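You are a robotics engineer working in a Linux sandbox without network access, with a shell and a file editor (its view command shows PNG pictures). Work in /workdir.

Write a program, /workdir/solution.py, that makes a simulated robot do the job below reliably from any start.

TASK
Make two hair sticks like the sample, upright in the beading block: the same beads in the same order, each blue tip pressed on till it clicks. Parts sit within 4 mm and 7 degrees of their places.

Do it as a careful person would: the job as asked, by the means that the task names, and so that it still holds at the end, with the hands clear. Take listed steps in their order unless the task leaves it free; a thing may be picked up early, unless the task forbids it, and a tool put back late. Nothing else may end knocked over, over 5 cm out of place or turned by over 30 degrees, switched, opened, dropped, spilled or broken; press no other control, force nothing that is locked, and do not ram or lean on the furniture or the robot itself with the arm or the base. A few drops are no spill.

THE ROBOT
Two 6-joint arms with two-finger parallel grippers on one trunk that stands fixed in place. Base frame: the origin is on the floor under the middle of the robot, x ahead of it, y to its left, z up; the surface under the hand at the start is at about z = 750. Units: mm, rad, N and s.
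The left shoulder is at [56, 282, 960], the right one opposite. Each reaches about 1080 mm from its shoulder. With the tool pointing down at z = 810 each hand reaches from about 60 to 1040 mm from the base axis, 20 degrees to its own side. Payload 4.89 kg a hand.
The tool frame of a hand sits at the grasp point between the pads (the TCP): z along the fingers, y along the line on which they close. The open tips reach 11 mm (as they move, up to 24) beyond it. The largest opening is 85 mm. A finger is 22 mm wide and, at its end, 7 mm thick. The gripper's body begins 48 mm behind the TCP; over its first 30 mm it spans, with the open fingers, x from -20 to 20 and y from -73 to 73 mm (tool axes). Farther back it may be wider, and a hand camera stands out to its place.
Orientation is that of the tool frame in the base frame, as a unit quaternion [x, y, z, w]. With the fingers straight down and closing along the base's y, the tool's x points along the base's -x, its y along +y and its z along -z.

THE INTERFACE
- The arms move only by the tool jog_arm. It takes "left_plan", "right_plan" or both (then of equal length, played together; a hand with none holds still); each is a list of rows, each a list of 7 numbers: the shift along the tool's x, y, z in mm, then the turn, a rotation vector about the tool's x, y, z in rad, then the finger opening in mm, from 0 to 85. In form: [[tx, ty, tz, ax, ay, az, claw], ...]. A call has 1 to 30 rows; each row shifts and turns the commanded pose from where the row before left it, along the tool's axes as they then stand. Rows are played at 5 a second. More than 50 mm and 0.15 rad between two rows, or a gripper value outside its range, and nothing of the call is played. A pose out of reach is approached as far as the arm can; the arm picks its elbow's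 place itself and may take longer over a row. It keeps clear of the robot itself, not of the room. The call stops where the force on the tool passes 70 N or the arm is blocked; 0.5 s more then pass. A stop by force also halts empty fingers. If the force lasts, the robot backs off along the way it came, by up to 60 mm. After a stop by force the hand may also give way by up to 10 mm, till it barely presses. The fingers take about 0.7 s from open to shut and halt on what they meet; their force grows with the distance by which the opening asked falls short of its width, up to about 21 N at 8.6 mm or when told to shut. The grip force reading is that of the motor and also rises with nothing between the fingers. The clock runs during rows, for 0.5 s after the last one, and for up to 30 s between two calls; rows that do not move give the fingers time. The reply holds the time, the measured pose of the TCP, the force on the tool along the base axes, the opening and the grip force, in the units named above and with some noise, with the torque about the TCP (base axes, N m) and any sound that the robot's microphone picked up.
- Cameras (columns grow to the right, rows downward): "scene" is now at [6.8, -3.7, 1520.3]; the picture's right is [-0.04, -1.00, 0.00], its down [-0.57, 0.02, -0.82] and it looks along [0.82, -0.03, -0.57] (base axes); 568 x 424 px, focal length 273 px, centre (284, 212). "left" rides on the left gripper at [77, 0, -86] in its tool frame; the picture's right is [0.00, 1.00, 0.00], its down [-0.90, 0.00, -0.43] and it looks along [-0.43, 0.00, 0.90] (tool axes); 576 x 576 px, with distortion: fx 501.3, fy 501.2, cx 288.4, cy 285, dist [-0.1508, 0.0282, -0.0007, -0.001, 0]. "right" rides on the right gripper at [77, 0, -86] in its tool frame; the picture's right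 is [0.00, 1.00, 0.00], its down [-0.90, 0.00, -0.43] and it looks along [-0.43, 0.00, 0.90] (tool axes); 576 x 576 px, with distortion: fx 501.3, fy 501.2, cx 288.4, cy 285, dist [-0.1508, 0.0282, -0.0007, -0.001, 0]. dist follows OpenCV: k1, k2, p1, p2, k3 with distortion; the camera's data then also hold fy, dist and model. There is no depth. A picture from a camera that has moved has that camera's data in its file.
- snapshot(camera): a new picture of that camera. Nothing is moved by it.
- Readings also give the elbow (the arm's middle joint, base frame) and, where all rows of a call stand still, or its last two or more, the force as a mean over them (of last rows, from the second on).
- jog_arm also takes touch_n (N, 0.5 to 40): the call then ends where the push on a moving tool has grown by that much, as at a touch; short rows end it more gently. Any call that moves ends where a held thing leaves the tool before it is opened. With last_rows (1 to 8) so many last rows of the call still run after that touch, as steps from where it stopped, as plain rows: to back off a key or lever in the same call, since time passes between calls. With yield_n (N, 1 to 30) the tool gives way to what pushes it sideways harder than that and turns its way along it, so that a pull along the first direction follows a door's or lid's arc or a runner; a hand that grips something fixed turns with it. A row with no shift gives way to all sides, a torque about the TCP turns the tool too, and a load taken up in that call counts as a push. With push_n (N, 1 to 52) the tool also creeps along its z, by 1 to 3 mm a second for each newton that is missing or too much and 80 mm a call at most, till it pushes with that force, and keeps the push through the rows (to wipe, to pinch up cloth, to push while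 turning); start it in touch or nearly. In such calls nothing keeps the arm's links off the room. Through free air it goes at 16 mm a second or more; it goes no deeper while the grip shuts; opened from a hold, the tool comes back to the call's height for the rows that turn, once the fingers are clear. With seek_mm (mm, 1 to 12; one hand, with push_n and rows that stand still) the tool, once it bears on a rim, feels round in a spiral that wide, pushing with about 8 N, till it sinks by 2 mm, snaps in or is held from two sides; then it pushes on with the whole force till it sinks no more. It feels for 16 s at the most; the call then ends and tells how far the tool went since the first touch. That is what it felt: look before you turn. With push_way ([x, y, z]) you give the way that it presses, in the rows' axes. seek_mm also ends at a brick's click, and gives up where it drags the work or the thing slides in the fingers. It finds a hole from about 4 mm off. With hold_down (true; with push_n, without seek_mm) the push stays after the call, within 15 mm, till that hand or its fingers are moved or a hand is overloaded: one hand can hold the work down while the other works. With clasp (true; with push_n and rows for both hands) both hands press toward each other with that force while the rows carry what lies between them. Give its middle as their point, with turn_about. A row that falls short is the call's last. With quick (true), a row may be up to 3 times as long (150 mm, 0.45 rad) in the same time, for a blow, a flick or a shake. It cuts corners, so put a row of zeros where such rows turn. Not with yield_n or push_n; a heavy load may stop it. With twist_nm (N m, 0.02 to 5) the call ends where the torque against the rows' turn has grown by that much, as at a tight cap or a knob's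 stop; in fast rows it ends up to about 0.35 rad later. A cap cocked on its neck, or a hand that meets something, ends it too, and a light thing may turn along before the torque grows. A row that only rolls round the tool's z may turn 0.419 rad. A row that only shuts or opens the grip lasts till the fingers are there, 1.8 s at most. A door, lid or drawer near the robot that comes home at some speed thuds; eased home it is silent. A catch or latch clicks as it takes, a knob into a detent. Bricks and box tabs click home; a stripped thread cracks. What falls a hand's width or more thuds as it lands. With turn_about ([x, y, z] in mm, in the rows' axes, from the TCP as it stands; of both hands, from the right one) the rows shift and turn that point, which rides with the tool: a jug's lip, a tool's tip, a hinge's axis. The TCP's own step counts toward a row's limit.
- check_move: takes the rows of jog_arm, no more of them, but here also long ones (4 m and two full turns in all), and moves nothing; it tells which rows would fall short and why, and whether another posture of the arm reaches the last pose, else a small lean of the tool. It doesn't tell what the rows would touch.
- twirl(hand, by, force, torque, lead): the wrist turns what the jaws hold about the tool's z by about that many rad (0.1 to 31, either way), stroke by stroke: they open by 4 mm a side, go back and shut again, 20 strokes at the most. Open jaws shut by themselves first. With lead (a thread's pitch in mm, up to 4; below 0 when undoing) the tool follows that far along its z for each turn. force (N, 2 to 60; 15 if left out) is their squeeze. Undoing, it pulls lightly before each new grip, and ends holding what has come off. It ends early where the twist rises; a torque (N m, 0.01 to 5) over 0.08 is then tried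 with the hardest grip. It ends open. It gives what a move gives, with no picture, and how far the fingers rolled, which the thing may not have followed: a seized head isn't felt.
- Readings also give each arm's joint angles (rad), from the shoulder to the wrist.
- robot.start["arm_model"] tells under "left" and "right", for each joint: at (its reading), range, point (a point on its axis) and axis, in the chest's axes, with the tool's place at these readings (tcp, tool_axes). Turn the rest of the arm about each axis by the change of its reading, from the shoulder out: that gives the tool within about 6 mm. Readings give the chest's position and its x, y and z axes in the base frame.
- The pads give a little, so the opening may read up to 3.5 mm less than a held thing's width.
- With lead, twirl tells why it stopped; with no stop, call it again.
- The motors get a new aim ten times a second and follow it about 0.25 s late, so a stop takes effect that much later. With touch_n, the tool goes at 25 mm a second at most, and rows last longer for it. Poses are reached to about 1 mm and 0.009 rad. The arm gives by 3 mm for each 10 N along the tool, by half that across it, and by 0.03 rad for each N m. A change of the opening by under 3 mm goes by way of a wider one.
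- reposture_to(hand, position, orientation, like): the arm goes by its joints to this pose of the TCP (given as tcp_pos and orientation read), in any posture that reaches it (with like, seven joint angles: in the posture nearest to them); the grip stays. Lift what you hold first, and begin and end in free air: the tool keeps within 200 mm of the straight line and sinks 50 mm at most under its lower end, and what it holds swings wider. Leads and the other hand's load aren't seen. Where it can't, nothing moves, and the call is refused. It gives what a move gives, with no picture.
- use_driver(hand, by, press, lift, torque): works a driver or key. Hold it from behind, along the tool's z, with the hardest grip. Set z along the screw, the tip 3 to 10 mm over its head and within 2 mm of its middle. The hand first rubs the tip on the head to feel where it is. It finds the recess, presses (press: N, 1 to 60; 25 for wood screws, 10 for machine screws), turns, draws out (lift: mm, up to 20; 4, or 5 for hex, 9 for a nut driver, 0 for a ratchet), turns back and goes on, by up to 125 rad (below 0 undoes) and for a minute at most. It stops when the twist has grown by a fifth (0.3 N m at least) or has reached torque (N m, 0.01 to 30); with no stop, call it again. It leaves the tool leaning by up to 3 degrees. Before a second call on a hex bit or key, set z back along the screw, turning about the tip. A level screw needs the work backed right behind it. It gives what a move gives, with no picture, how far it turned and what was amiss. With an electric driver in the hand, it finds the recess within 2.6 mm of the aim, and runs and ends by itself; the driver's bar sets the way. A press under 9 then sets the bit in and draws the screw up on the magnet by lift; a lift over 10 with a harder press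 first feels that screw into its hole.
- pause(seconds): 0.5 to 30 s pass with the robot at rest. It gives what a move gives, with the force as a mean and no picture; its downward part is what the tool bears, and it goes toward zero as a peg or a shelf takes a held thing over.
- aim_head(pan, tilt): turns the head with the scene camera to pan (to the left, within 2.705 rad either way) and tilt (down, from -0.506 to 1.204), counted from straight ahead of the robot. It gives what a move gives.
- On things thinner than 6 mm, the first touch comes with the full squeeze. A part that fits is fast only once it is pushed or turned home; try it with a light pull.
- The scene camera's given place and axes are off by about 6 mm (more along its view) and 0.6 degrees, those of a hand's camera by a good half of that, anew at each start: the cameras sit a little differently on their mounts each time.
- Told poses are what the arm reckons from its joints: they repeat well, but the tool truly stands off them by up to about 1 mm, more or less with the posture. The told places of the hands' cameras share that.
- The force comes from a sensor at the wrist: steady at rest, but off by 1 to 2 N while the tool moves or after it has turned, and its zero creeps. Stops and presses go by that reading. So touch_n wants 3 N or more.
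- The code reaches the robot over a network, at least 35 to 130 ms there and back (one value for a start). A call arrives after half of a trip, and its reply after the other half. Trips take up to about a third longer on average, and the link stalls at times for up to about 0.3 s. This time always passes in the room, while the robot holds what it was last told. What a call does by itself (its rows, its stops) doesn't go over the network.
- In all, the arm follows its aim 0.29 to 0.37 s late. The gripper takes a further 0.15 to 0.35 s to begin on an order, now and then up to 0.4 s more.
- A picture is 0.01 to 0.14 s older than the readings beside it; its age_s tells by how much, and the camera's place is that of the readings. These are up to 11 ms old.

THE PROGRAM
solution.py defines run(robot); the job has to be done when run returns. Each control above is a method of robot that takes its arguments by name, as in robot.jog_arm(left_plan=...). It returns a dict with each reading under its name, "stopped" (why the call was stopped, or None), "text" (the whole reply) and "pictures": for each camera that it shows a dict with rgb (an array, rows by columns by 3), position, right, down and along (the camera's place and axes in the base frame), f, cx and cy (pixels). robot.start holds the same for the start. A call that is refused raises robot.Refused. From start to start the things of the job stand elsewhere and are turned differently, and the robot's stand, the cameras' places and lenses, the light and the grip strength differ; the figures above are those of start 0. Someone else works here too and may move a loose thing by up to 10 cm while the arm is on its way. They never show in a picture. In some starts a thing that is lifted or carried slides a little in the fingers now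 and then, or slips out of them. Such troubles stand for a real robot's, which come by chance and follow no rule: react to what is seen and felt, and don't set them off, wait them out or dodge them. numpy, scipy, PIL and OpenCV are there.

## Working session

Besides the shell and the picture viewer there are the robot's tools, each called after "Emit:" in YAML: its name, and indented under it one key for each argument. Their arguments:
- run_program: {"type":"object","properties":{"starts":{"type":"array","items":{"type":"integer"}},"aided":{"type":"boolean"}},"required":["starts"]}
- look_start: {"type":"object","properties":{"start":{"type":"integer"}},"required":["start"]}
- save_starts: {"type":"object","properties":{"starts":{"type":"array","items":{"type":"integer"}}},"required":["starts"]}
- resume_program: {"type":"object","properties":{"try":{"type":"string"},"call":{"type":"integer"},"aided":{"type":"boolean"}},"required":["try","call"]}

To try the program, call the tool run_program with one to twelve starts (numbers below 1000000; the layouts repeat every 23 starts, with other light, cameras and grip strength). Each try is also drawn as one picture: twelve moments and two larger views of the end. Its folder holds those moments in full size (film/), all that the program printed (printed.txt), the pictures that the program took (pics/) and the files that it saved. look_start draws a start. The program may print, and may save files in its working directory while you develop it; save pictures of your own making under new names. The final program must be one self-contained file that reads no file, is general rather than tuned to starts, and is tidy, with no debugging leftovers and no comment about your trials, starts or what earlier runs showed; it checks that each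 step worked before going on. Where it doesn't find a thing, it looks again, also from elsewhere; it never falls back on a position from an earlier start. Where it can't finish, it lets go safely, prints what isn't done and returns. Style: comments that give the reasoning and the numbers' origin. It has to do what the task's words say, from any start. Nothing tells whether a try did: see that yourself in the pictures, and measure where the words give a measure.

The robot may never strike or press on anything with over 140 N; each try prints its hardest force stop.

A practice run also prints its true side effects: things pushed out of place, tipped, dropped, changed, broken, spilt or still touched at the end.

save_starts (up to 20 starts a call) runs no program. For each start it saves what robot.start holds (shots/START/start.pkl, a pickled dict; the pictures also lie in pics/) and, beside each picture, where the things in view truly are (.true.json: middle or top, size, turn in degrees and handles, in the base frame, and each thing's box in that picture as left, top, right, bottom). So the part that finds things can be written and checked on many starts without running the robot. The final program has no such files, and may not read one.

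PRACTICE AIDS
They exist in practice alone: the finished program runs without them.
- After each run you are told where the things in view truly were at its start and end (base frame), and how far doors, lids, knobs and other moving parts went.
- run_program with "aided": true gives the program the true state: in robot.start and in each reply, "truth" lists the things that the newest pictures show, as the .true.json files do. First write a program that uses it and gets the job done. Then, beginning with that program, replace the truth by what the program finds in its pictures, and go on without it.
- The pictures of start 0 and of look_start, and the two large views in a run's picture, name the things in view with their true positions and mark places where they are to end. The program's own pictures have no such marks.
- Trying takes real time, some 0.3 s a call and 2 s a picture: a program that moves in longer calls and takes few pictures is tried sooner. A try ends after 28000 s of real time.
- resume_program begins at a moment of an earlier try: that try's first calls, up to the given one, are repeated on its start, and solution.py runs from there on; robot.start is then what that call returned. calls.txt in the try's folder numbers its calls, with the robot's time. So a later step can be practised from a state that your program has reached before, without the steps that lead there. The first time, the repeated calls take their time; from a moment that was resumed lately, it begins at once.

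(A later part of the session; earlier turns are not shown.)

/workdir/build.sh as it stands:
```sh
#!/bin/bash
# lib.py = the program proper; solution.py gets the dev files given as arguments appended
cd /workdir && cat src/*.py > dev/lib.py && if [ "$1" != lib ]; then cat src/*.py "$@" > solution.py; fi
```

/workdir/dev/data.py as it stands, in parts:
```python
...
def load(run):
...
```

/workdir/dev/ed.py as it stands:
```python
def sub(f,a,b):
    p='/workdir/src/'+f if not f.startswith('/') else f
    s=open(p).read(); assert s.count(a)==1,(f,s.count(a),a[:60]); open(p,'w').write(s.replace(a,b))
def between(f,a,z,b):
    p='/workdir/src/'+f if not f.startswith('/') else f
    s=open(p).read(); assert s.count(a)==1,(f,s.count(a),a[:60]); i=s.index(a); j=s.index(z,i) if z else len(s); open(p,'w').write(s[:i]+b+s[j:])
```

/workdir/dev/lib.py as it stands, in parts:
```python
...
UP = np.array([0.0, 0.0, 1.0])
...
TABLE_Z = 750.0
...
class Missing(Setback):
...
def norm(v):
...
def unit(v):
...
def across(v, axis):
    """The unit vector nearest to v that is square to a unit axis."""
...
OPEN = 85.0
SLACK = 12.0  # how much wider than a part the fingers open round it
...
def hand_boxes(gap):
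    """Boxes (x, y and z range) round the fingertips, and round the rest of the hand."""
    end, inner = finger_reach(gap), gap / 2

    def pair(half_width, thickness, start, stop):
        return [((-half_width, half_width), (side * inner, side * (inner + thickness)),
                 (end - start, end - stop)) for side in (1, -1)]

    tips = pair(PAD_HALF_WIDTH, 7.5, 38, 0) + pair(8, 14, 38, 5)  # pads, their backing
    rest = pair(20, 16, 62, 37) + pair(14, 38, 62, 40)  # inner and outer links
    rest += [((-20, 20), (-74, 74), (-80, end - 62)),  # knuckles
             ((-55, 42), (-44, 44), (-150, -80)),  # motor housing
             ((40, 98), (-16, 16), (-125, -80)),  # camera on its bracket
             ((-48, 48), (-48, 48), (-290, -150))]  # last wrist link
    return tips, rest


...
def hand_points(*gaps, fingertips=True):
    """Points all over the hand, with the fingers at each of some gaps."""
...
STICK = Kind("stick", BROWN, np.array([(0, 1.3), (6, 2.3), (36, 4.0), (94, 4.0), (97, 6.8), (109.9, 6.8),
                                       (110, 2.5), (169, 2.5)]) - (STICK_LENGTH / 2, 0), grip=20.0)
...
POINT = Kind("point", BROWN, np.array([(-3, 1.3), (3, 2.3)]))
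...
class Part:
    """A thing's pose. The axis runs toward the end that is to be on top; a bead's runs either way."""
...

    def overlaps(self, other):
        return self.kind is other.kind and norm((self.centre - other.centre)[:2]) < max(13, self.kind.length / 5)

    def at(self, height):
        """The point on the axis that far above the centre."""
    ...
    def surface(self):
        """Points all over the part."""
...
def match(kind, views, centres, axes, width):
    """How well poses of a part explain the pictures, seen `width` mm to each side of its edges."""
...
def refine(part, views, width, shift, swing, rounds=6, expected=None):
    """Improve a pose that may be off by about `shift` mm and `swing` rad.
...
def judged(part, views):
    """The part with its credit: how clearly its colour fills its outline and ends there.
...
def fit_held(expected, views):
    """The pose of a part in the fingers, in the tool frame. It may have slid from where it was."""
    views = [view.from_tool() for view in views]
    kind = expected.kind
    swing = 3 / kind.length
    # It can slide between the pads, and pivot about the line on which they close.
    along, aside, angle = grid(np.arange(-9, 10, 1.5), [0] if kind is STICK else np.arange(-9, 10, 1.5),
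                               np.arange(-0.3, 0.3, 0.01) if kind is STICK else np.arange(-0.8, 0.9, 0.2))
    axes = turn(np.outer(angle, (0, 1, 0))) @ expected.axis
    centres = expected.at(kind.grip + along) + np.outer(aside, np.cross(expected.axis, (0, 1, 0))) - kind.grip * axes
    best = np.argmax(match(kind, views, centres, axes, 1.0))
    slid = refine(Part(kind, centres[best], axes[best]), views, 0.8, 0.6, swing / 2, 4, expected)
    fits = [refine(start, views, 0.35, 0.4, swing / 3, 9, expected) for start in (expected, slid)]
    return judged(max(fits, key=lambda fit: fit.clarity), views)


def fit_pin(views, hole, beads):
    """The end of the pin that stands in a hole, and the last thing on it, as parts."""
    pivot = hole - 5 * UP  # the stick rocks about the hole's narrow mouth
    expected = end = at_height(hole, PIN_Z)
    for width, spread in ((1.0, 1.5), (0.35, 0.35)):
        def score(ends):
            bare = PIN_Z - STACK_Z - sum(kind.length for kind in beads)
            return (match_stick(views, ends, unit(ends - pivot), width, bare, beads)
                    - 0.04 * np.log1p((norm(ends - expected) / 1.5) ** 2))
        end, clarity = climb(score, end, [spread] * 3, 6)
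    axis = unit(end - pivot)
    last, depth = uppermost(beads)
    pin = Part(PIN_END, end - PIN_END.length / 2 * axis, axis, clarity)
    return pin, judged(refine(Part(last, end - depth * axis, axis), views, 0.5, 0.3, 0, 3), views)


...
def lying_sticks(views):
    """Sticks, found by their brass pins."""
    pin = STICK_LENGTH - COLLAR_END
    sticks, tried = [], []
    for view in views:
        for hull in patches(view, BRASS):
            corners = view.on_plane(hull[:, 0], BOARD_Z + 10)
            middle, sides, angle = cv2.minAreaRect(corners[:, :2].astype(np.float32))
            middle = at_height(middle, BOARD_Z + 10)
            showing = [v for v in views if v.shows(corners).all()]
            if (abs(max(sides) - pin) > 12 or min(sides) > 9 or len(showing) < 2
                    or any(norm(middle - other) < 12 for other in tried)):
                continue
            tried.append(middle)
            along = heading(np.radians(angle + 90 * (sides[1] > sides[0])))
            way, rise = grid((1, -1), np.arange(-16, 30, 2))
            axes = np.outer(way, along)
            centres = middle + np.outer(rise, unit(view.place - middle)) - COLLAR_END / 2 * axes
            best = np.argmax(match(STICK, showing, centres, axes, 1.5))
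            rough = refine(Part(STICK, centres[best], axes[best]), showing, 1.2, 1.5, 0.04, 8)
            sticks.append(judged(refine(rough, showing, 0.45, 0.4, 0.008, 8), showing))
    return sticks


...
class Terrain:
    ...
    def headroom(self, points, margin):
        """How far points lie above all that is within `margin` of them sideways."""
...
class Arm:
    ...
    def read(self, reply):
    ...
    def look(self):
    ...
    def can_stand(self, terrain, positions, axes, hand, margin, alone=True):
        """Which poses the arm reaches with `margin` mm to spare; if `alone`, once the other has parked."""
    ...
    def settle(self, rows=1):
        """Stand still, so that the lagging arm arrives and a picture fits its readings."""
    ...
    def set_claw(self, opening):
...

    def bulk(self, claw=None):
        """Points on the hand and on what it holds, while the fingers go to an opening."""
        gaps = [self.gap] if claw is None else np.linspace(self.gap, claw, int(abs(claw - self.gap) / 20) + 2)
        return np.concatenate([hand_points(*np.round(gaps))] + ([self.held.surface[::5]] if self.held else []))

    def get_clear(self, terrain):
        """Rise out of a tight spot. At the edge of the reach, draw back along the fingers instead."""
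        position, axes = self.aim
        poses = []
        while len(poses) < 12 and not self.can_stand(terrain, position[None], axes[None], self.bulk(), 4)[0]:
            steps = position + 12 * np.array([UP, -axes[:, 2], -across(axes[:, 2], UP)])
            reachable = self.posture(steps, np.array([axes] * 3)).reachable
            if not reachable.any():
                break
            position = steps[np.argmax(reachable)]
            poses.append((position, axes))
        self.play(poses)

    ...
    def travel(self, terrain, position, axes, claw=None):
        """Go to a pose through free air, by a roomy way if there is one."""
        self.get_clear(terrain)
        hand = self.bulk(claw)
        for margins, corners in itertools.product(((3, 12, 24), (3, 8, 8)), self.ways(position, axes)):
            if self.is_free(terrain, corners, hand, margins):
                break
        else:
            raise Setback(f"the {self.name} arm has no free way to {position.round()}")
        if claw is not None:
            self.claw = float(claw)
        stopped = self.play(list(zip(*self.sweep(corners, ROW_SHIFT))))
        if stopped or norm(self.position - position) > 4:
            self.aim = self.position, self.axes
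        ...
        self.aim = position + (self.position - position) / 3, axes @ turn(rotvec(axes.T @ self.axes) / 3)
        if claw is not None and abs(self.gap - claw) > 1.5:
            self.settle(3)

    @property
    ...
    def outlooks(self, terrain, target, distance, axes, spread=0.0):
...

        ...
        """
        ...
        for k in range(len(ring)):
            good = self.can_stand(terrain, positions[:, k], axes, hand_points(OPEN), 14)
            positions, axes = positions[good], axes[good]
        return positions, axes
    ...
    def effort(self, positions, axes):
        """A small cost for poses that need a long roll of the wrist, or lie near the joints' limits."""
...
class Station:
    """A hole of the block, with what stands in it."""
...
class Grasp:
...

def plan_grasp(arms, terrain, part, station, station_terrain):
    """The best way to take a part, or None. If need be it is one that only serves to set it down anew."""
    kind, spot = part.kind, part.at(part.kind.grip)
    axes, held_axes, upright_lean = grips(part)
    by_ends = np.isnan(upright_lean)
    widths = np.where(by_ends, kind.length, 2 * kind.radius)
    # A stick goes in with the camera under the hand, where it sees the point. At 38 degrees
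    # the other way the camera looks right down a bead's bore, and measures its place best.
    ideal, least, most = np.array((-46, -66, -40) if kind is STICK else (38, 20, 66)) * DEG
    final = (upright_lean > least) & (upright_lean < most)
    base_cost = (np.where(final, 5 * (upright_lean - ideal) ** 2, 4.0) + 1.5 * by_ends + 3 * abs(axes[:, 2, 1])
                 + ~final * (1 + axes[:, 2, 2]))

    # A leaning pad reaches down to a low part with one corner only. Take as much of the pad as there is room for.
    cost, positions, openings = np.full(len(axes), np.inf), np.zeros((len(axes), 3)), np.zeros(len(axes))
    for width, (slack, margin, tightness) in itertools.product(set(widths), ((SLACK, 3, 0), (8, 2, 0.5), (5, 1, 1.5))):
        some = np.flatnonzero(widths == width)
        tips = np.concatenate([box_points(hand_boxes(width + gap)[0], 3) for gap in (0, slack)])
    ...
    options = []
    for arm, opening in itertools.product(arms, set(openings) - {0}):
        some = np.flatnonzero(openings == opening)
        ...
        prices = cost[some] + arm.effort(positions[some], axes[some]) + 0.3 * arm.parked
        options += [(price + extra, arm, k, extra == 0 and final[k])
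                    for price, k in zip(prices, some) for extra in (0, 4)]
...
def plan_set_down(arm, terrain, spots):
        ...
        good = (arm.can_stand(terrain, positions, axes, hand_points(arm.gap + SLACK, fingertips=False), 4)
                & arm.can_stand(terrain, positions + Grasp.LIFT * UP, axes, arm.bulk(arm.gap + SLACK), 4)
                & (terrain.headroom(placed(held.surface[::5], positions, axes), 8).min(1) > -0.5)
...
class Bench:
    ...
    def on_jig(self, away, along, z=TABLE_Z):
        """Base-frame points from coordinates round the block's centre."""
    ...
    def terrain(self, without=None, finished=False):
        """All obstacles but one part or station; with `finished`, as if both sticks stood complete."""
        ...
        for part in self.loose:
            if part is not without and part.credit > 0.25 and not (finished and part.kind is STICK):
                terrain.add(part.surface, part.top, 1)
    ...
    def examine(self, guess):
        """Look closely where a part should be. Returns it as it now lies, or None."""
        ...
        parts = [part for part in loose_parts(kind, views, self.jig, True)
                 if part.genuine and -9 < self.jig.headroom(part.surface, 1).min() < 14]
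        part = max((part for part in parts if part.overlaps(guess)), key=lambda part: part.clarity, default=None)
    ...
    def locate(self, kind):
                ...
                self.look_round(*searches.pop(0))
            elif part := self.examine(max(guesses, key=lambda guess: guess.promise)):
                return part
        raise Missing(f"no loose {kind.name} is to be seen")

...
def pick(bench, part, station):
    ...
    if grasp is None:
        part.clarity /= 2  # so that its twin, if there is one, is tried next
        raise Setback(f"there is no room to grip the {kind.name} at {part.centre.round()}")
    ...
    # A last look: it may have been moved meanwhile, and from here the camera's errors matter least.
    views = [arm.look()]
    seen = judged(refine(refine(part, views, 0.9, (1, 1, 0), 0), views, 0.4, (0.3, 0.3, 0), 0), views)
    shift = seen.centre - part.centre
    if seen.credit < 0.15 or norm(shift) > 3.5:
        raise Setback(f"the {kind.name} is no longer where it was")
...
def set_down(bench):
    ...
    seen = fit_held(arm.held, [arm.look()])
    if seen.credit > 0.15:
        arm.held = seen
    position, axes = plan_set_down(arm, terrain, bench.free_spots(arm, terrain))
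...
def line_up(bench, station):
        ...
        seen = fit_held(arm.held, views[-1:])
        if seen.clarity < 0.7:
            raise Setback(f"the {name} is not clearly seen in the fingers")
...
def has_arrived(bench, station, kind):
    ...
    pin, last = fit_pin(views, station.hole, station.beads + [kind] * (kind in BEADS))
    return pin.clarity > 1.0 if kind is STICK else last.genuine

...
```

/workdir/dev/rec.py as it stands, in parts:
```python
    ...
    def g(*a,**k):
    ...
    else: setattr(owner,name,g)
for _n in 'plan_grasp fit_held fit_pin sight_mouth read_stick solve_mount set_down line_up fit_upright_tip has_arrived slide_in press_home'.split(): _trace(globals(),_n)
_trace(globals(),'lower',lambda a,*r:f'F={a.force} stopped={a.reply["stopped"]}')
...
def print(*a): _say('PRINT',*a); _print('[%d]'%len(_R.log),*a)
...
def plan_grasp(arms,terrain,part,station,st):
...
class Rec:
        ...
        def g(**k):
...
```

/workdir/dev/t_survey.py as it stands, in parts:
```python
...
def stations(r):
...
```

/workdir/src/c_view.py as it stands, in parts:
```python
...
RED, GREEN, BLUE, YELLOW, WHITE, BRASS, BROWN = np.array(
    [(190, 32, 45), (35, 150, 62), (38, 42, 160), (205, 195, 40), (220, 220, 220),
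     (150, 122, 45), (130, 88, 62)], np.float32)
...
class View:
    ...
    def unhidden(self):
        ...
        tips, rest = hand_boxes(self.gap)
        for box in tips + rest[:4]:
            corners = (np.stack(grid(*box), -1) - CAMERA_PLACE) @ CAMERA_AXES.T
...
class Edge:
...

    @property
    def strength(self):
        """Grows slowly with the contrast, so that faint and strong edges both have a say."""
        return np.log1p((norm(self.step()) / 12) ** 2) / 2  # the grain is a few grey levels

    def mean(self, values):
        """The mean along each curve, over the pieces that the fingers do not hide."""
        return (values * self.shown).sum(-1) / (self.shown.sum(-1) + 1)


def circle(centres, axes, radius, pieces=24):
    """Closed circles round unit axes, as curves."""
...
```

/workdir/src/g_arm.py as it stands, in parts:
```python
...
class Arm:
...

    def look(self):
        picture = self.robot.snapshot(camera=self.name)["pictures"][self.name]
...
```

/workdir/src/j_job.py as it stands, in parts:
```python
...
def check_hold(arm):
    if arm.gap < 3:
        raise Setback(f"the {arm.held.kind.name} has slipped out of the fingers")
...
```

View /tmp/m.png

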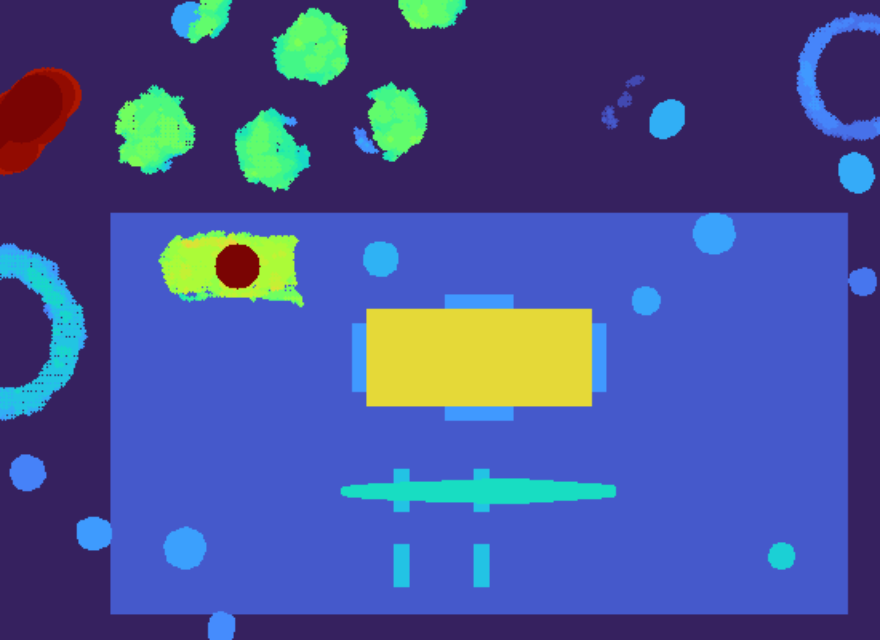

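```bash
cd /workdir && grep '^   stick' runs/012*/trace.txt | cut -c1-170; grep ALIKE runs/012*/trace.txt | sed 's/.*-> //; s/ ERR=[^;)]*//g; s/  */ /g' | tr ';' '\n' | grep -v 'cr=-\|cr=0.0\|()' ; grep examine runs/012_start0/trace.txt | sed 's/ guess.*//; s/  */ /g' | grep -v None | cut -c1-130 | tail -22
```

```text
runs/012_start0/trace.txt:   stick c=[697.48  50.65 779.12] a=[-0.02 -1.   -0.05] cl=1.13 cr=0.27 ERR=[2.5 0.7 5.1] tilt 93/90
runs/012_start0/trace.txt:   stick c=[742.09  50.16 771.1 ] a=[ 0.   -1.   -0.02] cl=1.43 cr=0.23 ERR=[ 0.1  0.2 -2.9] tilt 91/90
runs/012_start0/trace.txt:   stick c=[ 720.43 -311.03  756.49] a=[ 0.19 -0.98 -0.07] cl=0.86 cr=0.17 ERR=[ -21.6 -361.   -17.5] tilt 94/90
runs/012_start9/trace.txt:   stick c=[742.51 100.24 773.57] a=[ 0. -1. -0.] cl=1.56 cr=0.35 ERR=[ 0.5  0.2 -0.4] tilt 90/90
runs/012_start9/trace.txt:   stick c=[696.27 100.04 775.54] a=[-0.01 -1.   -0.03] cl=1.48 cr=0.38 ERR=[1.3 0.  1.5] tilt 92/90
(white bead c=[ 940.68 -181.93 755.74] a=[ 0.38 -0.82 0.44] cl=1.77 cr=1.06)
 blue tip c=[ 828.88 -430.7 751.75] a=[ 0.98 0.12 -0.14] cl=1.08 cr=0.11
 blue tip c=[ 838.89 -420.29 752.4 ] a=[ 0.79 0.61 -0.05] cl=1.29 cr=0.26
 red bead c=[1037.57 278.11 755.37] a=[ 0.55 -0.72 0.42] cl=0.94 cr=0.47
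 red bead c=[887.88 161.68 766. ] a=[0.08 0.04 1. ] cl=1.99 cr=0.18)
(white bead c=[ 941.02 -132.78 754.75] a=[ 0.38 -0.83 0.41] cl=1.87 cr=1.11
 white bead c=[903.08 -45.05 761.62] a=[-0.02 0.05 1. ] cl=3.01 cr=0.90)
 blue tip c=[ 813.83 -342.93 750.4 ] a=[0.74 0.67 0.09] cl=1.47 cr=0.20
 blue tip c=[ 802.78 -374.11 750.95] a=[ 0.27 -0.96 -0.11] cl=1.30 cr=0.22)
(blue tip c=[ 818.59 -383.27 750.31] a=[-0.68 -0.29 -0.67] cl=1.38 cr=0.15
 blue tip c=[ 799.43 -365.27 752.82] a=[-0.51 0.84 -0.16] cl=1.36 cr=0.14
 blue tip c=[ 839.22 -370.33 750.65] a=[ 0.59 0.41 -0.69] cl=1.41 cr=0.14
 blue tip c=[ 838.8 -353.21 752.22] a=[ 0.71 -0.66 -0.23] cl=1.35 cr=0.26)
[166] examine stick c=[741.74 50.64 772.86] a=[ 0.01 -1. 0. ] cl=1.54 cr=0.38 ERR=[-0.3 0.6 -1.1] tilt 90/90
[197] examine stick c=[694.71 50.41 773.51] a=[ 0.01 -1. -0. ] cl=1.67 cr=0.36 ERR=[ 0.7 0.4 -0.5] tilt 90/90
[252] examine stick c=[891.69 135.65 762.72] a=[-0.85 0.53 0.07] cl=1.19 cr=0.41 ERR=[ 0.7 0.7 -1.3] tilt 86/86
[258] examine stick c=[891.69 135.45 765.09] a=[-0.85 0.53 0.06] cl=1.19 cr=0.45 ERR=[0.7 0.4 1.1] tilt 87/86
[264] examine stick c=[891.83 135.69 765.37] a=[-0.85 0.53 0.06] cl=1.35 cr=0.59 ERR=[0.8 0.7 1.4] tilt 86/86
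[270] examine stick c=[891.45 135.7 765.32] a=[-0.85 0.53 0.06] cl=1.21 cr=0.41 ERR=[0.4 0.7 1.3] tilt 86/86
[276] examine stick c=[891.49 135.51 765.21] a=[-0.85 0.53 0.06] cl=1.22 cr=0.41 ERR=[0.5 0.5 1.2] tilt 86/86
[282] examine stick c=[891.88 135.68 765.46] a=[-0.85 0.53 0.07] cl=1.30 cr=0.58 ERR=[0.9 0.7 1.5] tilt 86/86
[288] examine stick c=[891.5 135.55 764.98] a=[-0.85 0.53 0.06] cl=1.21 cr=0.45 ERR=[0.5 0.6 1. ] tilt 87/86
[306] examine stick c=[891.51 135.77 761.85] a=[-0.85 0.53 0.08] cl=1.19 cr=0.44 ERR=[ 0.5 0.8 -2.1] tilt 86/86
[312] examine stick c=[891.45 135.63 762.85] a=[-0.85 0.53 0.07] cl=1.18 cr=0.44 ERR=[ 0.4 0.6 -1.1] tilt 86/86
[318] examine red bead c=[769.63 181.74 765. ] a=[0. 0. 1.] cl=2.37 cr=0.81 ERR=[ 0.6 -0.3 0. ] tilt 0/0
[354] examine red bead c=[853.71 264.97 765. ] a=[0. 0. 1.] cl=1.86 cr=0.88 ERR=[ 0.7 -0. 0. ] tilt 0/0
[385] examine white bead c=[ 692.17 -126.5 763. ] a=[0. 0. 1.] cl=2.95 cr=0.73 ERR=[-0.8 0.5 0. ] tilt 0/0
[421] examine white bead c=[658.96 196.47 759.51] a=[-0.62 -0.02 0.78] cl=3.11 cr=0.79 ERR=[-0. 0.5 0.5] tilt 38/40
[464] examine white bead c=[ 941.18 -182.09 754.6 ] a=[ 0.37 -0.79 0.49] cl=1.70 cr=0.92 ERR=[ 118.2 -190.1 -154.4] tilt 60/1
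[484] examine white bead c=[ 941.24 -182.35 754.94] a=[ 0.39 -0.84 0.38] cl=1.76 cr=1.14 ERR=[ 118.2 -190.3 -154.1] tilt 68/1
[516] examine white bead c=[ 940.78 -181.46 751.64] a=[-0.31 0.74 0.6 ] cl=1.74 cr=1.27 ERR=[ 117.8 -189.5 -167.4] tilt 53/1
[522] examine white bead c=[ 941.3 -181.91 754.99] a=[ 0.39 -0.78 0.49] cl=1.66 cr=1.05 ERR=[ 118.3 -189.9 -164. ] tilt 60/1
[625] examine white bead c=[983.53 -65.59 753.2 ] a=[-0.07 0.97 0.22] cl=1.17 cr=0.54 ERR=[ 160.5 -73.6 -165.8] tilt 77/1
[631] examine white bead c=[983.09 -66.11 753.32] a=[ 0.06 -1. -0.05] cl=1.22 cr=0.91 ERR=[ 160.1 -74.1 -165.7] tilt 93/1
[657] examine SETBACK no camera can get a view of [1115. 100. 762.]
```

```bash
cd /workdir/dev && python3 - <<'EOF'
from ed import *
between('b_hand.py',"    rest = pair(20, 16","             ((-55, 42)",'''    wide = 62 + 0.14 * gap  # across the knuckles
    rest = pair(20, 16, 62, 37)  # inner links
    rest += pair(14, min(37, wide - inner), 52, 40) + pair(14, min(46, wide - inner), 68, 52)  # outer links
    rest += [((-14, 14), (-wide, wide), (-80, end - 68)),  # knuckles
             ((-20, 20), (-44, 44), (-80, end - 62)),  # palm
''')
sub('c_view.py',"rest[:4]","rest[:6]")
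between('e_parts.py',"    @property\n    def promise","    def overlaps",'''    @property
    def promise(self):
        """How sure it is that this is a part. Much is white, so a white bead must show its bore or dots too."""
        return (self.clarity - (1.8 if self.kind.colour is WHITE else 0.6)) * np.clip(self.credit, 0, 0.6)

    @property
    def genuine(self):
        """In close pictures beads and tips promise 0.35 to 1.3, sticks 0.25 to 0.6."""
        return self.promise > 0.19

''')
sub('e_parts.py',"""    centres = expected.at(kind.grip + along) + np.outer(aside, np.cross(expected.axis, (0, 1, 0))) - kind.grip * axes
""","""    pivot = ((0, 0, 19) - expected.centre) @ expected.axis
    centres = expected.at(pivot + along) + np.outer(aside, np.cross(expected.axis, (0, 1, 0))) - pivot * axes
""")
sub('e_parts.py',"""    return judged(max(fits, key=lambda fit: fit.clarity), views)


def fit_pin""","""    fit = max(fits, key=lambda fit: fit.clarity)
    if kind is STICK:  # all depends on its point
        fit.clarity = min(fit.clarity, match(POINT, views, fit.at([(POINT.length - kind.length) / 2]),
                                             fit.axis[None], 0.4)[0])
    return fit


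def refind(part, view):
    \"\"\"The part as one more picture shows it: shifted sideways at the most.\"\"\"
    for width, shift in ((0.9, 1.0), (0.4, 0.3)):
        part = refine(part, [view], width, (shift, shift, 0), 0)
    return judged(part, [view])


def fit_pin""")
sub('e_parts.py',"return pin, judged(refine(Part(last, end - depth * axis, axis), views, 0.5, 0.3, 0, 3), views)","return pin, refine(Part(last, end - depth * axis, axis), views, 0.5, 0.3, 0, 3)")
sub('i_bench.py',"if part.genuine and -9 < self.jig.headroom(part.surface, 1).min() < 14]","if part.genuine and part.bottom > TABLE_Z - 4 and -9 < self.jig.headroom(part.surface, 1).min() < 14]")
s=open('/workdir/src/i_bench.py').read().replace("credit > 0.25","credit > 0.2"); open('/workdir/src/i_bench.py','w').write(s)
sub('i_bench.py',"""            elif part := self.examine(max(guesses, key=lambda guess: guess.promise)):
                return part
""","""                continue
            guess = max(guesses, key=lambda part: part.promise)
            if kind is STICK:  # the one beside the block goes first, while nothing stands in the hand's way
                guess = min(guesses, key=lambda part: (part.promise < guess.promise / 4,
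                                                       norm(part.centre - self.on_jig(0, 0))))
            if part := self.examine(guess):
                return part
""")
sub('j_job.py',"""    views = [arm.look()]
    seen = judged(refine(refine(part, views, 0.9, (1, 1, 0), 0), views, 0.4, (0.3, 0.3, 0), 0), views)
""","""    seen = refind(part, arm.look())
""")
sub('j_job.py',"if seen.credit < 0.15 or norm(shift) > 3.5:","if (seen.credit < 0.15 and seen.clarity < 1.5) or norm(shift) > 3.5:")
sub('j_job.py',"    if seen.credit > 0.15:\n        arm.held = seen","    if seen.clarity > 1:\n        arm.held = seen")
sub('j_job.py',"if seen.clarity < 0.7:","if seen.clarity < 0.9:")
sub('j_job.py',"return pin.clarity > 1.0 if kind is STICK else last.genuine","return pin.clarity > 1.0 if kind is STICK else last.clarity > 1.6")
# claw handling in travel
between('g_arm.py',"    def bulk(","    def get_clear",'''    @property
    def bulk(self):
        """Points on the hand and on what it holds."""
        return np.concatenate([hand_points(self.gap)] + ([self.held.surface[::5]] if self.held else []))

''')
sub('g_arm.py',"self.bulk(), 4)","self.bulk, 4)")
sub('h_plan.py',"arm.bulk(arm.gap + SLACK), 4)","arm.bulk, 4)")
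sub('g_arm.py','''        """Go to a pose through free air, by a roomy way if there is one."""
        self.get_clear(terrain)
        hand = self.bulk(claw)
''','''        """Go to a pose through free air, by a roomy way if there is one.

        To keep the hand slim on the way, the fingers close first or open last.
        """
        self.get_clear(terrain)
        if claw is not None and claw < self.claw:
            self.set_claw(claw)
        hand = self.bulk
''')
sub('g_arm.py',"""        if claw is not None:
            self.claw = float(claw)
        stopped""","        stopped")
sub('g_arm.py',"""        if claw is not None and abs(self.gap - claw) > 1.5:
            self.settle(3)
""","""        if claw is not None and claw > self.claw:
            self.set_claw(claw)
""")
sub('g_arm.py',"hand_points(OPEN), 14)","hand_points(OPEN, 25), 14)")
sub('g_arm.py',"((3, 12, 24), (3, 8, 8))","((3, 12, 24), (1, 6, 8))")
# grasps with fallbacks
sub('h_plan.py','''def plan_grasp(arms, terrain, part, station, station_terrain):
    """The best way to take a part, or None. If need be it is one that only serves to set it down anew."""
    kind, spot = part.kind, part.at(part.kind.grip)
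''','''def plan_grasp(arms, terrain, part, station, station_terrain):
    """The best way to take a part, or None. If need be it is one that only serves to set it down anew."""
    variants = [(part, part.kind.grip)]
    if part.kind is STICK:  # by the shaft or the pin
        variants += [(part, height) for height in (0, 40, -25, 60, -50)]
    else:  # a little askew; the pads will square it up
        variants += [(replace(part, axis=unit(axis)), part.kind.grip) for axis in circle(part.axis, part.axis, 0.18, 6)[1:]]
    for variant, height in variants:
        if grasp := best_grasp(arms, terrain, variant, height, station, station_terrain):
            return grasp
    return None


def best_grasp(arms, terrain, part, height, station, station_terrain):
    """The best grasp of a part at a height above its centre, or None."""
    kind, spot = part.kind, part.at(height)
''')
sub('h_plan.py',"np.where(by_ends, kind.length, 2 * kind.radius)","np.where(by_ends, kind.length, 2 * np.interp(height, *kind.profile.T))")
sub('h_plan.py',"final = (upright_lean > least) & (upright_lean < most)","final = (upright_lean > least) & (upright_lean < most) & (height == kind.grip)")
between('h_plan.py',"    for arm, opening in itertools.product(arms","        options +=",'''    for arm, opening, (margin, tightness) in itertools.product(arms, set(openings) - {0}, ((6, 0), (2, 1.5))):
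        some = np.flatnonzero(openings == opening)
        some = some[arm.can_stand(terrain, positions[some], axes[some], hand_points(opening, fingertips=False), margin)]
        above = positions[some] + Grasp.LIFT * across(UP, axes[some, :, 1])
        some = some[arm.can_stand(terrain, above, axes[some], hand_points(opening), margin)]
        prices = cost[some] + tightness + arm.effort(positions[some], axes[some]) + 0.3 * arm.parked
''')
sub('j_job.py',"part.clarity /= 2  #","part.credit = 0.21  #")
sub('/workdir/dev/rec.py',"slide_in press_home'","slide_in press_home refind'")
EOF
cd .. && ./build.sh dev/rec.py && cat > /tmp/c.py <<'EOF'
import sys; sys.path.insert(0,'/workdir/dev')
import lib as S,pickle,numpy as np,time
b=pickle.load(open('/tmp/b.pkl','rb'))
K={k.name:k for k in S.BEADS+[S.TIP,S.STICK]}
for p in b.loose: p.kind=K[p.kind.name]
st=S.Station(b.stations[0].hole,[S.STICK])
for p in b.loose:
    if p.promise>.19 and p.centre[0]>850 and p.centre[0]<910:
        t=time.time(); g=S.plan_grasp(b.arms,b.terrain(without=p),p,st,b.terrain()); print(p.kind.name,p.centre,g and (g.final,g.axes[:,2],g.opening),time.time()-t)
p=S.Part(S.STICK,np.array([891.5,185,764.5]),S.unit([-.85,.53,.06]))
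t=time.time(); g=S.plan_grasp(b.arms,b.terrain(),p,b.stations[0],b.terrain()); print(g,time.time()-t)
EOF
python3 /tmp/c.py
```

```text
white bead [903.64257095 -46.82766506 763.96118628] (np.True_, array([ 0.29125818, -0.54240961, -0.78801046]), np.float64(36.0)) 6.650876760482788
yellow bead [861.66741881  -4.23912939 764.13480594] (np.True_, array([ 0.24213864,  0.43782514, -0.86583949]), np.float64(27.0)) 4.538187026977539
yellow bead [ 873.12441235 -139.76709881  756.31723652] (np.True_, array([-0.03146036, -0.43802163, -0.89841377]), np.float64(27.0)) 11.386964082717896
red bead [887.55995489 161.44109857 765.        ] (np.False_, array([ 0.09731599,  0.03815491, -0.9945219 ]), np.float64(32.0)) 5.531255722045898
Grasp(arm=<lib.Arm object at 0x7f6e85f934d0>, position=array([917.99115019, 168.4819887 , 784.21160582]), axes=array([[-0.84804176,  0.52910129,  0.02961427],
       [ 0.52877898,  0.84855867, -0.01846537],
       [-0.0348995 ,  0.        , -0.99939083]]), opening=np.float64(16.0), width=np.float64(8.0), held=Part(kind=Kind(name='stick', colour=array([130.,  88.,  62.], dtype=float32), profile=array([[-84.5,   1.3],
       [-78.5,   2.3],
       [-48.5,   4. ],
       [  9.5,   4. ],
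       [ 12.5,   6.8],
       [ 25.4,   6.8],
       [ 25.5,   2.5],
       [ 84.5,   2.5]]), bored_ends=(), dots=None, grip=20.0), centre=array([3.18879037e+01, 3.69905844e-14, 1.86100708e+01]), axis=array([ 9.95516150e-01, -2.45703782e-17, -9.45917314e-02]), clarity=0.0, credit=0.0), final=np.False_) 15.074631452560425
```

```bash
cd /workdir/dev && python3 - <<'EOF'
from ed import *
s=open('/workdir/src/j_job.py').read().replace("arm.gap < 3","arm.shut"); open('/workdir/src/j_job.py','w').write(s)
sub('g_arm.py',"    def look(self):",'''    @property
    def shut(self):
        """Whether the fingers have closed on nothing; even the 5 mm pin keeps them farther apart."""
        return self.gap < 1.4

    def look(self):''')
EOF
cd .. && ./build.sh dev/rec.py && python3 -c "import solution"
```

```text
(no output)
```

Emit:
run_program:
  starts: [9,0,1,7,10,20]
  aided: true

```text
start 9: the program ran to its end; ended at 167 s after 66 calls; force stops 0; side effects: none; picture: runs/013_start9/film.png
truly, at the start (base frame, mm): hair stick middle [695.0, 100.0, 774.0], turned 0.0 degrees; barrel bead middle [753.0, 382.0, 757.0], turned 19.0 degrees; disc bead middle [706.0, 284.0, 763.0], turned -31.0 degrees; round bead middle [716.0, 341.0, 758.0], turned -100.0 degrees; small bead middle [860.0, -4.0, 764.0], turned -139.0 degrees; hair stick middle [742.0, 100.0, 774.0], turned 0.0 degrees; barrel bead middle [887.0, 161.0, 765.0], turned 142.0 degrees; disc bead middle [903.0, -45.0, 763.0], turned -17.0 degrees; round bead middle [755.0, -163.0, 757.0], turned -12.0 degrees; small bead middle [872.0, -139.0, 756.0], turned -125.0 degrees; pointed tip middle [654.0, 261.0, 757.0], turned 91.0 degrees; pointed tip middle [700.0, -89.0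, 767.0], turned 176.0 degrees; wooden liner brush middle [715.0, -245.0, 753.0], turned 103.0 degrees; blue paint jar lid middle [825.0, -175.0, 785.0], turned -80.0 degrees; cotton bud middle [785.0, -260.0, 752.0], turned 70.0 degrees; blue paint jar middle [825.0, -175.0, 768.0], turned -80.0 degrees
truly, at the end (base frame, mm): hair stick middle [695.0, 100.0, 774.0], turned 0.0 degrees; barrel bead middle [753.0, 382.0, 757.0], turned 19.0 degrees; disc bead middle [706.0, 284.0, 763.0], turned -31.0 degrees; round bead middle [716.0, 341.0, 758.0], turned -100.0 degrees; small bead middle [860.0, -4.0, 764.0], turned -139.0 degrees; hair stick middle [742.0, 100.0, 774.0], turned 0.0 degrees; barrel bead middle [887.0, 161.0, 765.0], turned 142.0 degrees; disc bead middle [903.0, -45.0, 763.0], turned -17.0 degrees; round bead middle [755.0, -163.0, 757.0], turned -12.0 degrees; small bead middle [872.0, -139.0, 756.0], turned -125.0 degrees; pointed tip middle [700.0, -89.0, 767.0], turned 176.0 degrees; polishing cloth middle [571.0, -555.0, 768.0], its own corners [[503.0, -480.0, 755.0], [485.0, -563.0, 756.0], [652.0, -577.0, 751.0], [612.0, -457.0, 751.0]], 24% lying open; painted t-shirt middle [553.0, 639.0, 782.0], its own corners (two of the hem, then the upper outer ends) [[474.0, 635.0, 751.0], [546.0, 643.0, 751.0], [602.0, 541.0, 751.0], [498.0, 716.0, 751.0]], the middle of its top edge [637.0, 617.0, 755.0], 20% lying open; flat paint brush middle [706.0, 435.0, 754.0], turned -100.0 degrees; resin brush middle [738.0, 435.0, 753.0], turned -94.0 degrees
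[21] Trying again: the right camera does not see the block's holes well.
[43] Trying again: the right camera does not see the block's holes well.
[66] Not done: both: the right camera does not see the block's holes well.
[66] calls 66 cpu 24 04:20 04:24

start 0: the program ran to its end; ended at 163 s after 66 calls; force stops 0; side effects: none; picture: runs/013_start0/film.png
truly, at the start (base frame, mm): hair stick middle [695.0, 50.0, 774.0], turned 0.0 degrees; barrel bead middle [769.0, 182.0, 765.0], turned 97.0 degrees; disc bead middle [659.0, 196.0, 759.0], turned 74.0 degrees; round bead middle [718.0, 241.0, 765.0], turned -4.0 degrees; hair stick middle [742.0, 50.0, 774.0], turned 0.0 degrees; barrel bead middle [853.0, 265.0, 765.0], turned -75.0 degrees; disc bead middle [905.0, 64.0, 763.0], turned -78.0 degrees; round bead middle [851.0, -165.0, 765.0], turned -13.0 degrees; small bead middle [899.0, -86.0, 764.0], turned -134.0 degrees; pointed tip middle [790.0, 146.0, 767.0], turned 167.0 degrees; pointed tip middle [718.0, -58.0, 767.0], turned -176.0 degrees; flat paint brush middle [705.0, 385.0, 754.0], turned -98.0 degrees; resin brush middle [738.0, 385.0, 753.0], turned -94.0 degrees; mixing dish middle [840.0, 350.0, 763.0], turned -60.0 degrees; painted t-shirt middle [553.0, 589.0, 782.0], its own corners (two of the hem, then the upper outer ends) [[474.0, 585.0, 751.0], [546.0, 593.0, 751.0], [602.0, 491.0, 751.0], [498.0, 666.0, 751.0]], the middle of its top edge [637.0, 567.0, 755.0], 20% lying open; sample middle [882.0, 200.0, 852.0], turned -90.0 degrees
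truly, at the end (base frame, mm): hair stick middle [695.0, 50.0, 774.0], turned 0.0 degrees; barrel bead middle [769.0, 182.0, 765.0], turned 97.0 degrees; disc bead middle [659.0, 196.0, 759.0], turned 74.0 degrees; small bead middle [887.0, 4.0, 764.0], turned -60.0 degrees; hair stick middle [742.0, 50.0, 774.0], turned 0.0 degrees; barrel bead middle [853.0, 265.0, 765.0], turned -75.0 degrees; disc bead middle [905.0, 64.0, 763.0], turned -78.0 degrees; round bead middle [851.0, -165.0, 765.0], turned -13.0 degrees; small bead middle [899.0, -86.0, 764.0], turned -134.0 degrees; pointed tip middle [790.0, 146.0, 767.0], turned 167.0 degrees; pointed tip middle [718.0, -58.0, 767.0], turned -176.0 degrees; painted t-shirt middle [553.0, 589.0, 782.0], its own corners (two of the hem, then the upper outer ends) [[474.0, 585.0, 751.0], [546.0, 593.0, 751.0], [602.0, 491.0, 751.0], [498.0, 666.0, 751.0]], the middle of its top edge [637.0, 567.0, 755.0], 20% lying open; polishing cloth middle [571.0, -605.0, 768.0], its own corners [[503.0, -530.0, 755.0], [485.0, -613.0, 756.0], [652.0, -627.0, 751.0], [612.0, -507.0, 751.0]], 24% lying open; flat paint brush middle [705.0, 385.0, 754.0], turned -98.0 degrees; resin brush middle [738.0, 385.0, 753.0], turned -94.0 degrees; wooden liner brush middle [715.0, -295.0, 753.0], turned 103.0 degrees
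[21] Trying again: the right camera does not see the block's holes well.
[43] Trying again: the right camera does not see the block's holes well.
[66] Not done: both: the right camera does not see the block's holes well.
[66] calls 66 cpu 24 04:20 04:23

start 1: the program ran to its end; ended at 166 s after 66 calls; force stops 0; side effects: none; picture: runs/013_start1/film.png
truly, at the start (base frame, mm): hair stick middle [695.0, 100.0, 774.0], turned 0.0 degrees; barrel bead middle [745.0, 396.0, 759.0], turned 22.0 degrees; disc bead middle [827.0, 311.0, 763.0], turned 168.0 degrees; round bead middle [703.0, 296.0, 765.0], turned 29.0 degrees; hair stick middle [742.0, 100.0, 774.0], turned 0.0 degrees; barrel bead middle [652.0, -37.0, 759.0], turned -39.0 degrees; disc bead middle [895.0, 60.0, 763.0], turned 174.0 degrees; round bead middle [852.0, -106.0, 765.0], turned -32.0 degrees; pointed tip middle [629.0, 91.0, 757.0], turned -48.0 degrees; pointed tip middle [773.0, -175.0, 760.0], turned 134.0 degrees; painted t-shirt middle [553.0, 639.0, 782.0], its own corners (two of the hem, then the upper outer ends) [[474.0, 635.0, 751.0], [546.0, 643.0, 751.0], [602.0, 541.0, 751.0], [498.0, 716.0, 751.0]], the middle of its top edge [637.0, 617.0, 755.0], 20% lying open; flat paint brush middle [705.0, 435.0, 754.0], turned -98.0 degrees; resin brush middle [748.0, 476.0, 753.0], turned -98.0 degrees; wooden liner brush middle [715.0, -245.0, 753.0], turned 103.0 degrees; blue paint jar lid middle [825.0, -175.0, 785.0], turned -80.0 degrees; mixing dish middle [840.0, 400.0, 763.0], turned -60.0 degrees
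truly, at the end (base frame, mm): hair stick middle [695.0, 100.0, 774.0], turned 0.0 degrees; barrel bead middle [745.0, 396.0, 759.0], turned 22.0 degrees; disc bead middle [827.0, 311.0, 763.0], turned 168.0 degrees; round bead middle [703.0, 296.0, 765.0], turned 29.0 degrees; small bead middle [882.0, 126.0, 764.0], turned -177.0 degrees; hair stick middle [742.0, 100.0, 774.0], turned 0.0 degrees; barrel bead middle [652.0, -37.0, 759.0], turned -39.0 degrees; disc bead middle [895.0, 60.0, 763.0], turned 174.0 degrees; round bead middle [852.0, -106.0, 765.0], turned -32.0 degrees; pointed tip middle [629.0, 91.0, 757.0], turned -48.0 degrees; pointed tip middle [773.0, -175.0, 760.0], turned 134.0 degrees; polishing cloth middle [571.0, -555.0, 768.0], its own corners [[503.0, -480.0, 755.0], [485.0, -563.0, 756.0], [652.0, -577.0, 751.0], [612.0, -457.0, 751.0]], 24% lying open; painted t-shirt middle [553.0, 639.0, 782.0], its own corners (two of the hem, then the upper outer ends) [[474.0, 635.0, 751.0], [546.0, 643.0, 751.0], [602.0, 541.0, 751.0], [498.0, 716.0, 751.0]], the middle of its top edge [637.0, 617.0, 755.0], 20% lying open; flat paint brush middle [705.0, 435.0, 754.0], turned -98.0 degrees; resin brush middle [748.0, 476.0, 753.0], turned -98.0 degrees
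[21] Trying again: the right camera does not see the block's holes well.
[43] Trying again: the right camera does not see the block's holes well.
[66] Not done: both: the right camera does not see the block's holes well.
[66] calls 66 cpu 24 04:20 04:24

start 7: the program ran to its end; ended at 67 s after 23 calls; force stops 0; side effects: none; picture: runs/013_start7/film.png
truly, at the start (base frame, mm): hair stick middle [795.0, 150.0, 774.0], turned 0.0 degrees; barrel bead middle [932.0, 365.0, 765.0], turned 25.0 degrees; disc bead middle [759.0, 81.0, 760.0], turned -17.0 degrees; round bead middle [860.0, 14.0, 765.0], turned -170.0 degrees; small bead middle [767.0, 430.0, 756.0], turned -147.0 degrees; hair stick middle [842.0, 150.0, 774.0], turned 0.0 degrees; disc bead middle [865.0, -28.0, 763.0], turned 84.0 degrees; small bead middle [870.0, -147.0, 756.0], turned -50.0 degrees; pointed tip middle [744.0, 33.0, 757.0], turned -58.0 degrees; pointed tip middle [833.0, -102.0, 757.0], turned 155.0 degrees; polishing cloth middle [671.0, -505.0, 768.0], its own corners [[603.0, -430.0, 755.0], [585.0, -513.0, 756.0], [752.0, -527.0, 751.0], [712.0, -407.0, 751.0]], 24% lying open; wooden liner brush middle [815.0, -195.0, 753.0], turned 103.0 degrees
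truly, at the end (base frame, mm): hair stick middle [795.0, 150.0, 774.0], turned 0.0 degrees; barrel bead middle [932.0, 365.0, 765.0], turned 25.0 degrees; disc bead middle [759.0, 81.0, 760.0], turned -17.0 degrees; round bead middle [860.0, 14.0, 765.0], turned -170.0 degrees; hair stick middle [842.0, 150.0, 774.0], turned 0.0 degrees; barrel bead middle [942.0, 11.0, 765.0], turned 103.0 degrees; disc bead middle [865.0, -28.0, 763.0], turned 84.0 degrees; round bead middle [983.0, 66.0, 765.0], turned -81.0 degrees; small bead middle [870.0, -147.0, 756.0], turned -50.0 degrees; pointed tip middle [744.0, 33.0, 757.0], turned -58.0 degrees; pointed tip middle [833.0, -102.0, 757.0], turned 155.0 degrees; polishing cloth middle [671.0, -505.0, 768.0], its own corners [[603.0, -430.0, 755.0], [585.0, -513.0, 756.0], [752.0, -527.0, 751.0], [712.0, -407.0, 751.0]], 24% lying open
[8] Trying again: the left camera does not see the block's holes well.
[15] Trying again: the left camera does not see the block's holes well.
[23] Not done: both: the left camera does not see the block's holes well.
[23] calls 23 cpu 9 04:21 04:22

start 10: the program ran to its end; ended at 66 s after 23 calls; force stops 0; side effects: none; picture: runs/013_start10/film.png
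truly, at the start (base frame, mm): hair stick middle [745.0, 50.0, 774.0], turned 0.0 degrees; barrel bead middle [725.0, 312.0, 757.0], turned 154.0 degrees; disc bead middle [722.0, 237.0, 763.0], turned 165.0 degrees; round bead middle [868.0, 231.0, 765.0], turned 141.0 degrees; small bead middle [792.0, 271.0, 764.0], turned -42.0 degrees; hair stick middle [792.0, 50.0, 774.0], turned 0.0 degrees; barrel bead middle [900.0, -200.0, 759.0], turned 146.0 degrees; disc bead middle [915.0, -74.0, 763.0], turned -9.0 degrees; round bead middle [793.0, -61.0, 765.0], turned 76.0 degrees; small bead middle [950.0, -105.0, 764.0], turned -6.0 degrees; pointed tip middle [935.0, 114.0, 767.0], turned 180.0 degrees; pointed tip middle [786.0, 161.0, 767.0], turned -147.0 degrees; wooden liner brush middle [765.0, -295.0, 753.0], turned 103.0 degrees; blue paint jar lid middle [875.0, -225.0, 785.0], turned -80.0 degrees; cotton bud middle [835.0, -310.0, 752.0], turned 70.0 degrees; blue paint jar middle [875.0, -225.0, 768.0], turned -80.0 degrees
truly, at the end (base frame, mm): hair stick middle [745.0, 50.0, 774.0], turned 0.0 degrees; barrel bead middle [725.0, 312.0, 757.0], turned 154.0 degrees; disc bead middle [722.0, 237.0, 763.0], turned 165.0 degrees; round bead middle [868.0, 231.0, 765.0], turned 141.0 degrees; hair stick middle [792.0, 50.0, 774.0], turned 0.0 degrees; barrel bead middle [900.0, -200.0, 759.0], turned 146.0 degrees; disc bead middle [915.0, -74.0, 763.0], turned -9.0 degrees; round bead middle [793.0, -61.0, 765.0], turned 76.0 degrees; small bead middle [950.0, -105.0, 764.0], turned -6.0 degrees; pointed tip middle [935.0, 114.0, 767.0], turned 180.0 degrees; pointed tip middle [786.0, 161.0, 767.0], turned -147.0 degrees; painted t-shirt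 middle [603.0, 589.0, 782.0], its own corners (two of the hem, then the upper outer ends) [[524.0, 585.0, 751.0], [596.0, 593.0, 751.0], [652.0, 491.0, 751.0], [548.0, 666.0, 751.0]], the middle of its top edge [687.0, 567.0, 755.0], 20% lying open; polishing cloth middle [621.0, -605.0, 768.0], its own corners [[553.0, -530.0, 755.0], [535.0, -613.0, 756.0], [702.0, -627.0, 751.0], [662.0, -507.0, 751.0]], 24% lying open; flat paint brush middle [755.0, 385.0, 754.0], turned -98.0 degrees
[8] Trying again: the left camera does not see the block's holes well.
[15] Trying again: the left camera does not see the block's holes well.
[23] Not done: both: the left camera does not see the block's holes well.
[23] calls 23 cpu 9 04:21 04:22

start 20: the program ran to its end; ended at 61 s after 20 calls; force stops 0; side effects: none; picture: runs/013_start20/film.png
truly, at the start (base frame, mm): hair stick middle [745.0, 0.0, 774.0], turned 0.0 degrees; barrel bead middle [794.0, 194.0, 765.0], turned 5.0 degrees; disc bead middle [749.0, 129.0, 763.0], turned -82.0 degrees; round bead middle [818.0, 139.0, 765.0], turned 1.0 degrees; small bead middle [722.0, 246.0, 756.0], turned -174.0 degrees; hair stick middle [792.0, 0.0, 774.0], turned 0.0 degrees; barrel bead middle [763.0, -280.0, 757.0], turned 112.0 degrees; disc bead middle [875.0, 112.0, 763.0], turned 137.0 degrees; round bead middle [680.0, -176.0, 757.0], turned 69.0 degrees; small bead middle [863.0, -126.0, 764.0], turned 158.0 degrees; pointed tip middle [958.0, -49.0, 767.0], turned 20.0 degrees; pointed tip middle [959.0, 78.0, 767.0], turned -104.0 degrees; flat paint brush middle [755.0, 335.0, 754.0], turned -98.0 degrees; resin brush middle [788.0, 335.0, 753.0], turned -94.0 degrees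; wooden liner brush middle [765.0, -345.0, 753.0], turned 103.0 degrees; mixing dish middle [890.0, 300.0, 763.0], turned -60.0 degrees
truly, at the end (base frame, mm): hair stick middle [745.0, 0.0, 774.0], turned 0.0 degrees; disc bead middle [749.0, 129.0, 763.0], turned -82.0 degrees; round bead middle [818.0, 139.0, 765.0], turned 1.0 degrees; small bead middle [722.0, 246.0, 756.0], turned -174.0 degrees; hair stick middle [792.0, 0.0, 774.0], turned 0.0 degrees; barrel bead middle [763.0, -280.0, 757.0], turned 112.0 degrees; disc bead middle [875.0, 112.0, 763.0], turned 137.0 degrees; round bead middle [680.0, -176.0, 757.0], turned 69.0 degrees; small bead middle [863.0, -126.0, 764.0], turned 158.0 degrees; pointed tip middle [958.0, -49.0, 767.0], turned 20.0 degrees; pointed tip middle [959.0, 78.0, 767.0], turned -104.0 degrees; painted t-shirt middle [603.0, 539.0, 782.0], its own corners (two of the hem, then the upper outer ends) [[524.0, 535.0, 751.0], [596.0, 543.0, 751.0], [652.0, 441.0, 751.0], [548.0, 616.0, 751.0]], the middle of its top edge [687.0, 517.0, 755.0], 20% lying open; polishing cloth middle [621.0, -655.0, 768.0], its own corners [[553.0, -580.0, 755.0], [534.0, -663.0, 756.0], [702.0, -677.0, 751.0], [662.0, -557.0, 751.0]], 24% lying open
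[7] Trying again: the left camera does not see the block's holes well.
[13] Trying again: the left camera does not see the block's holes well.
[20] Not done: both: the left camera does not see the block's holes well.
[20] calls 20 cpu 9 04:20 04:22
```

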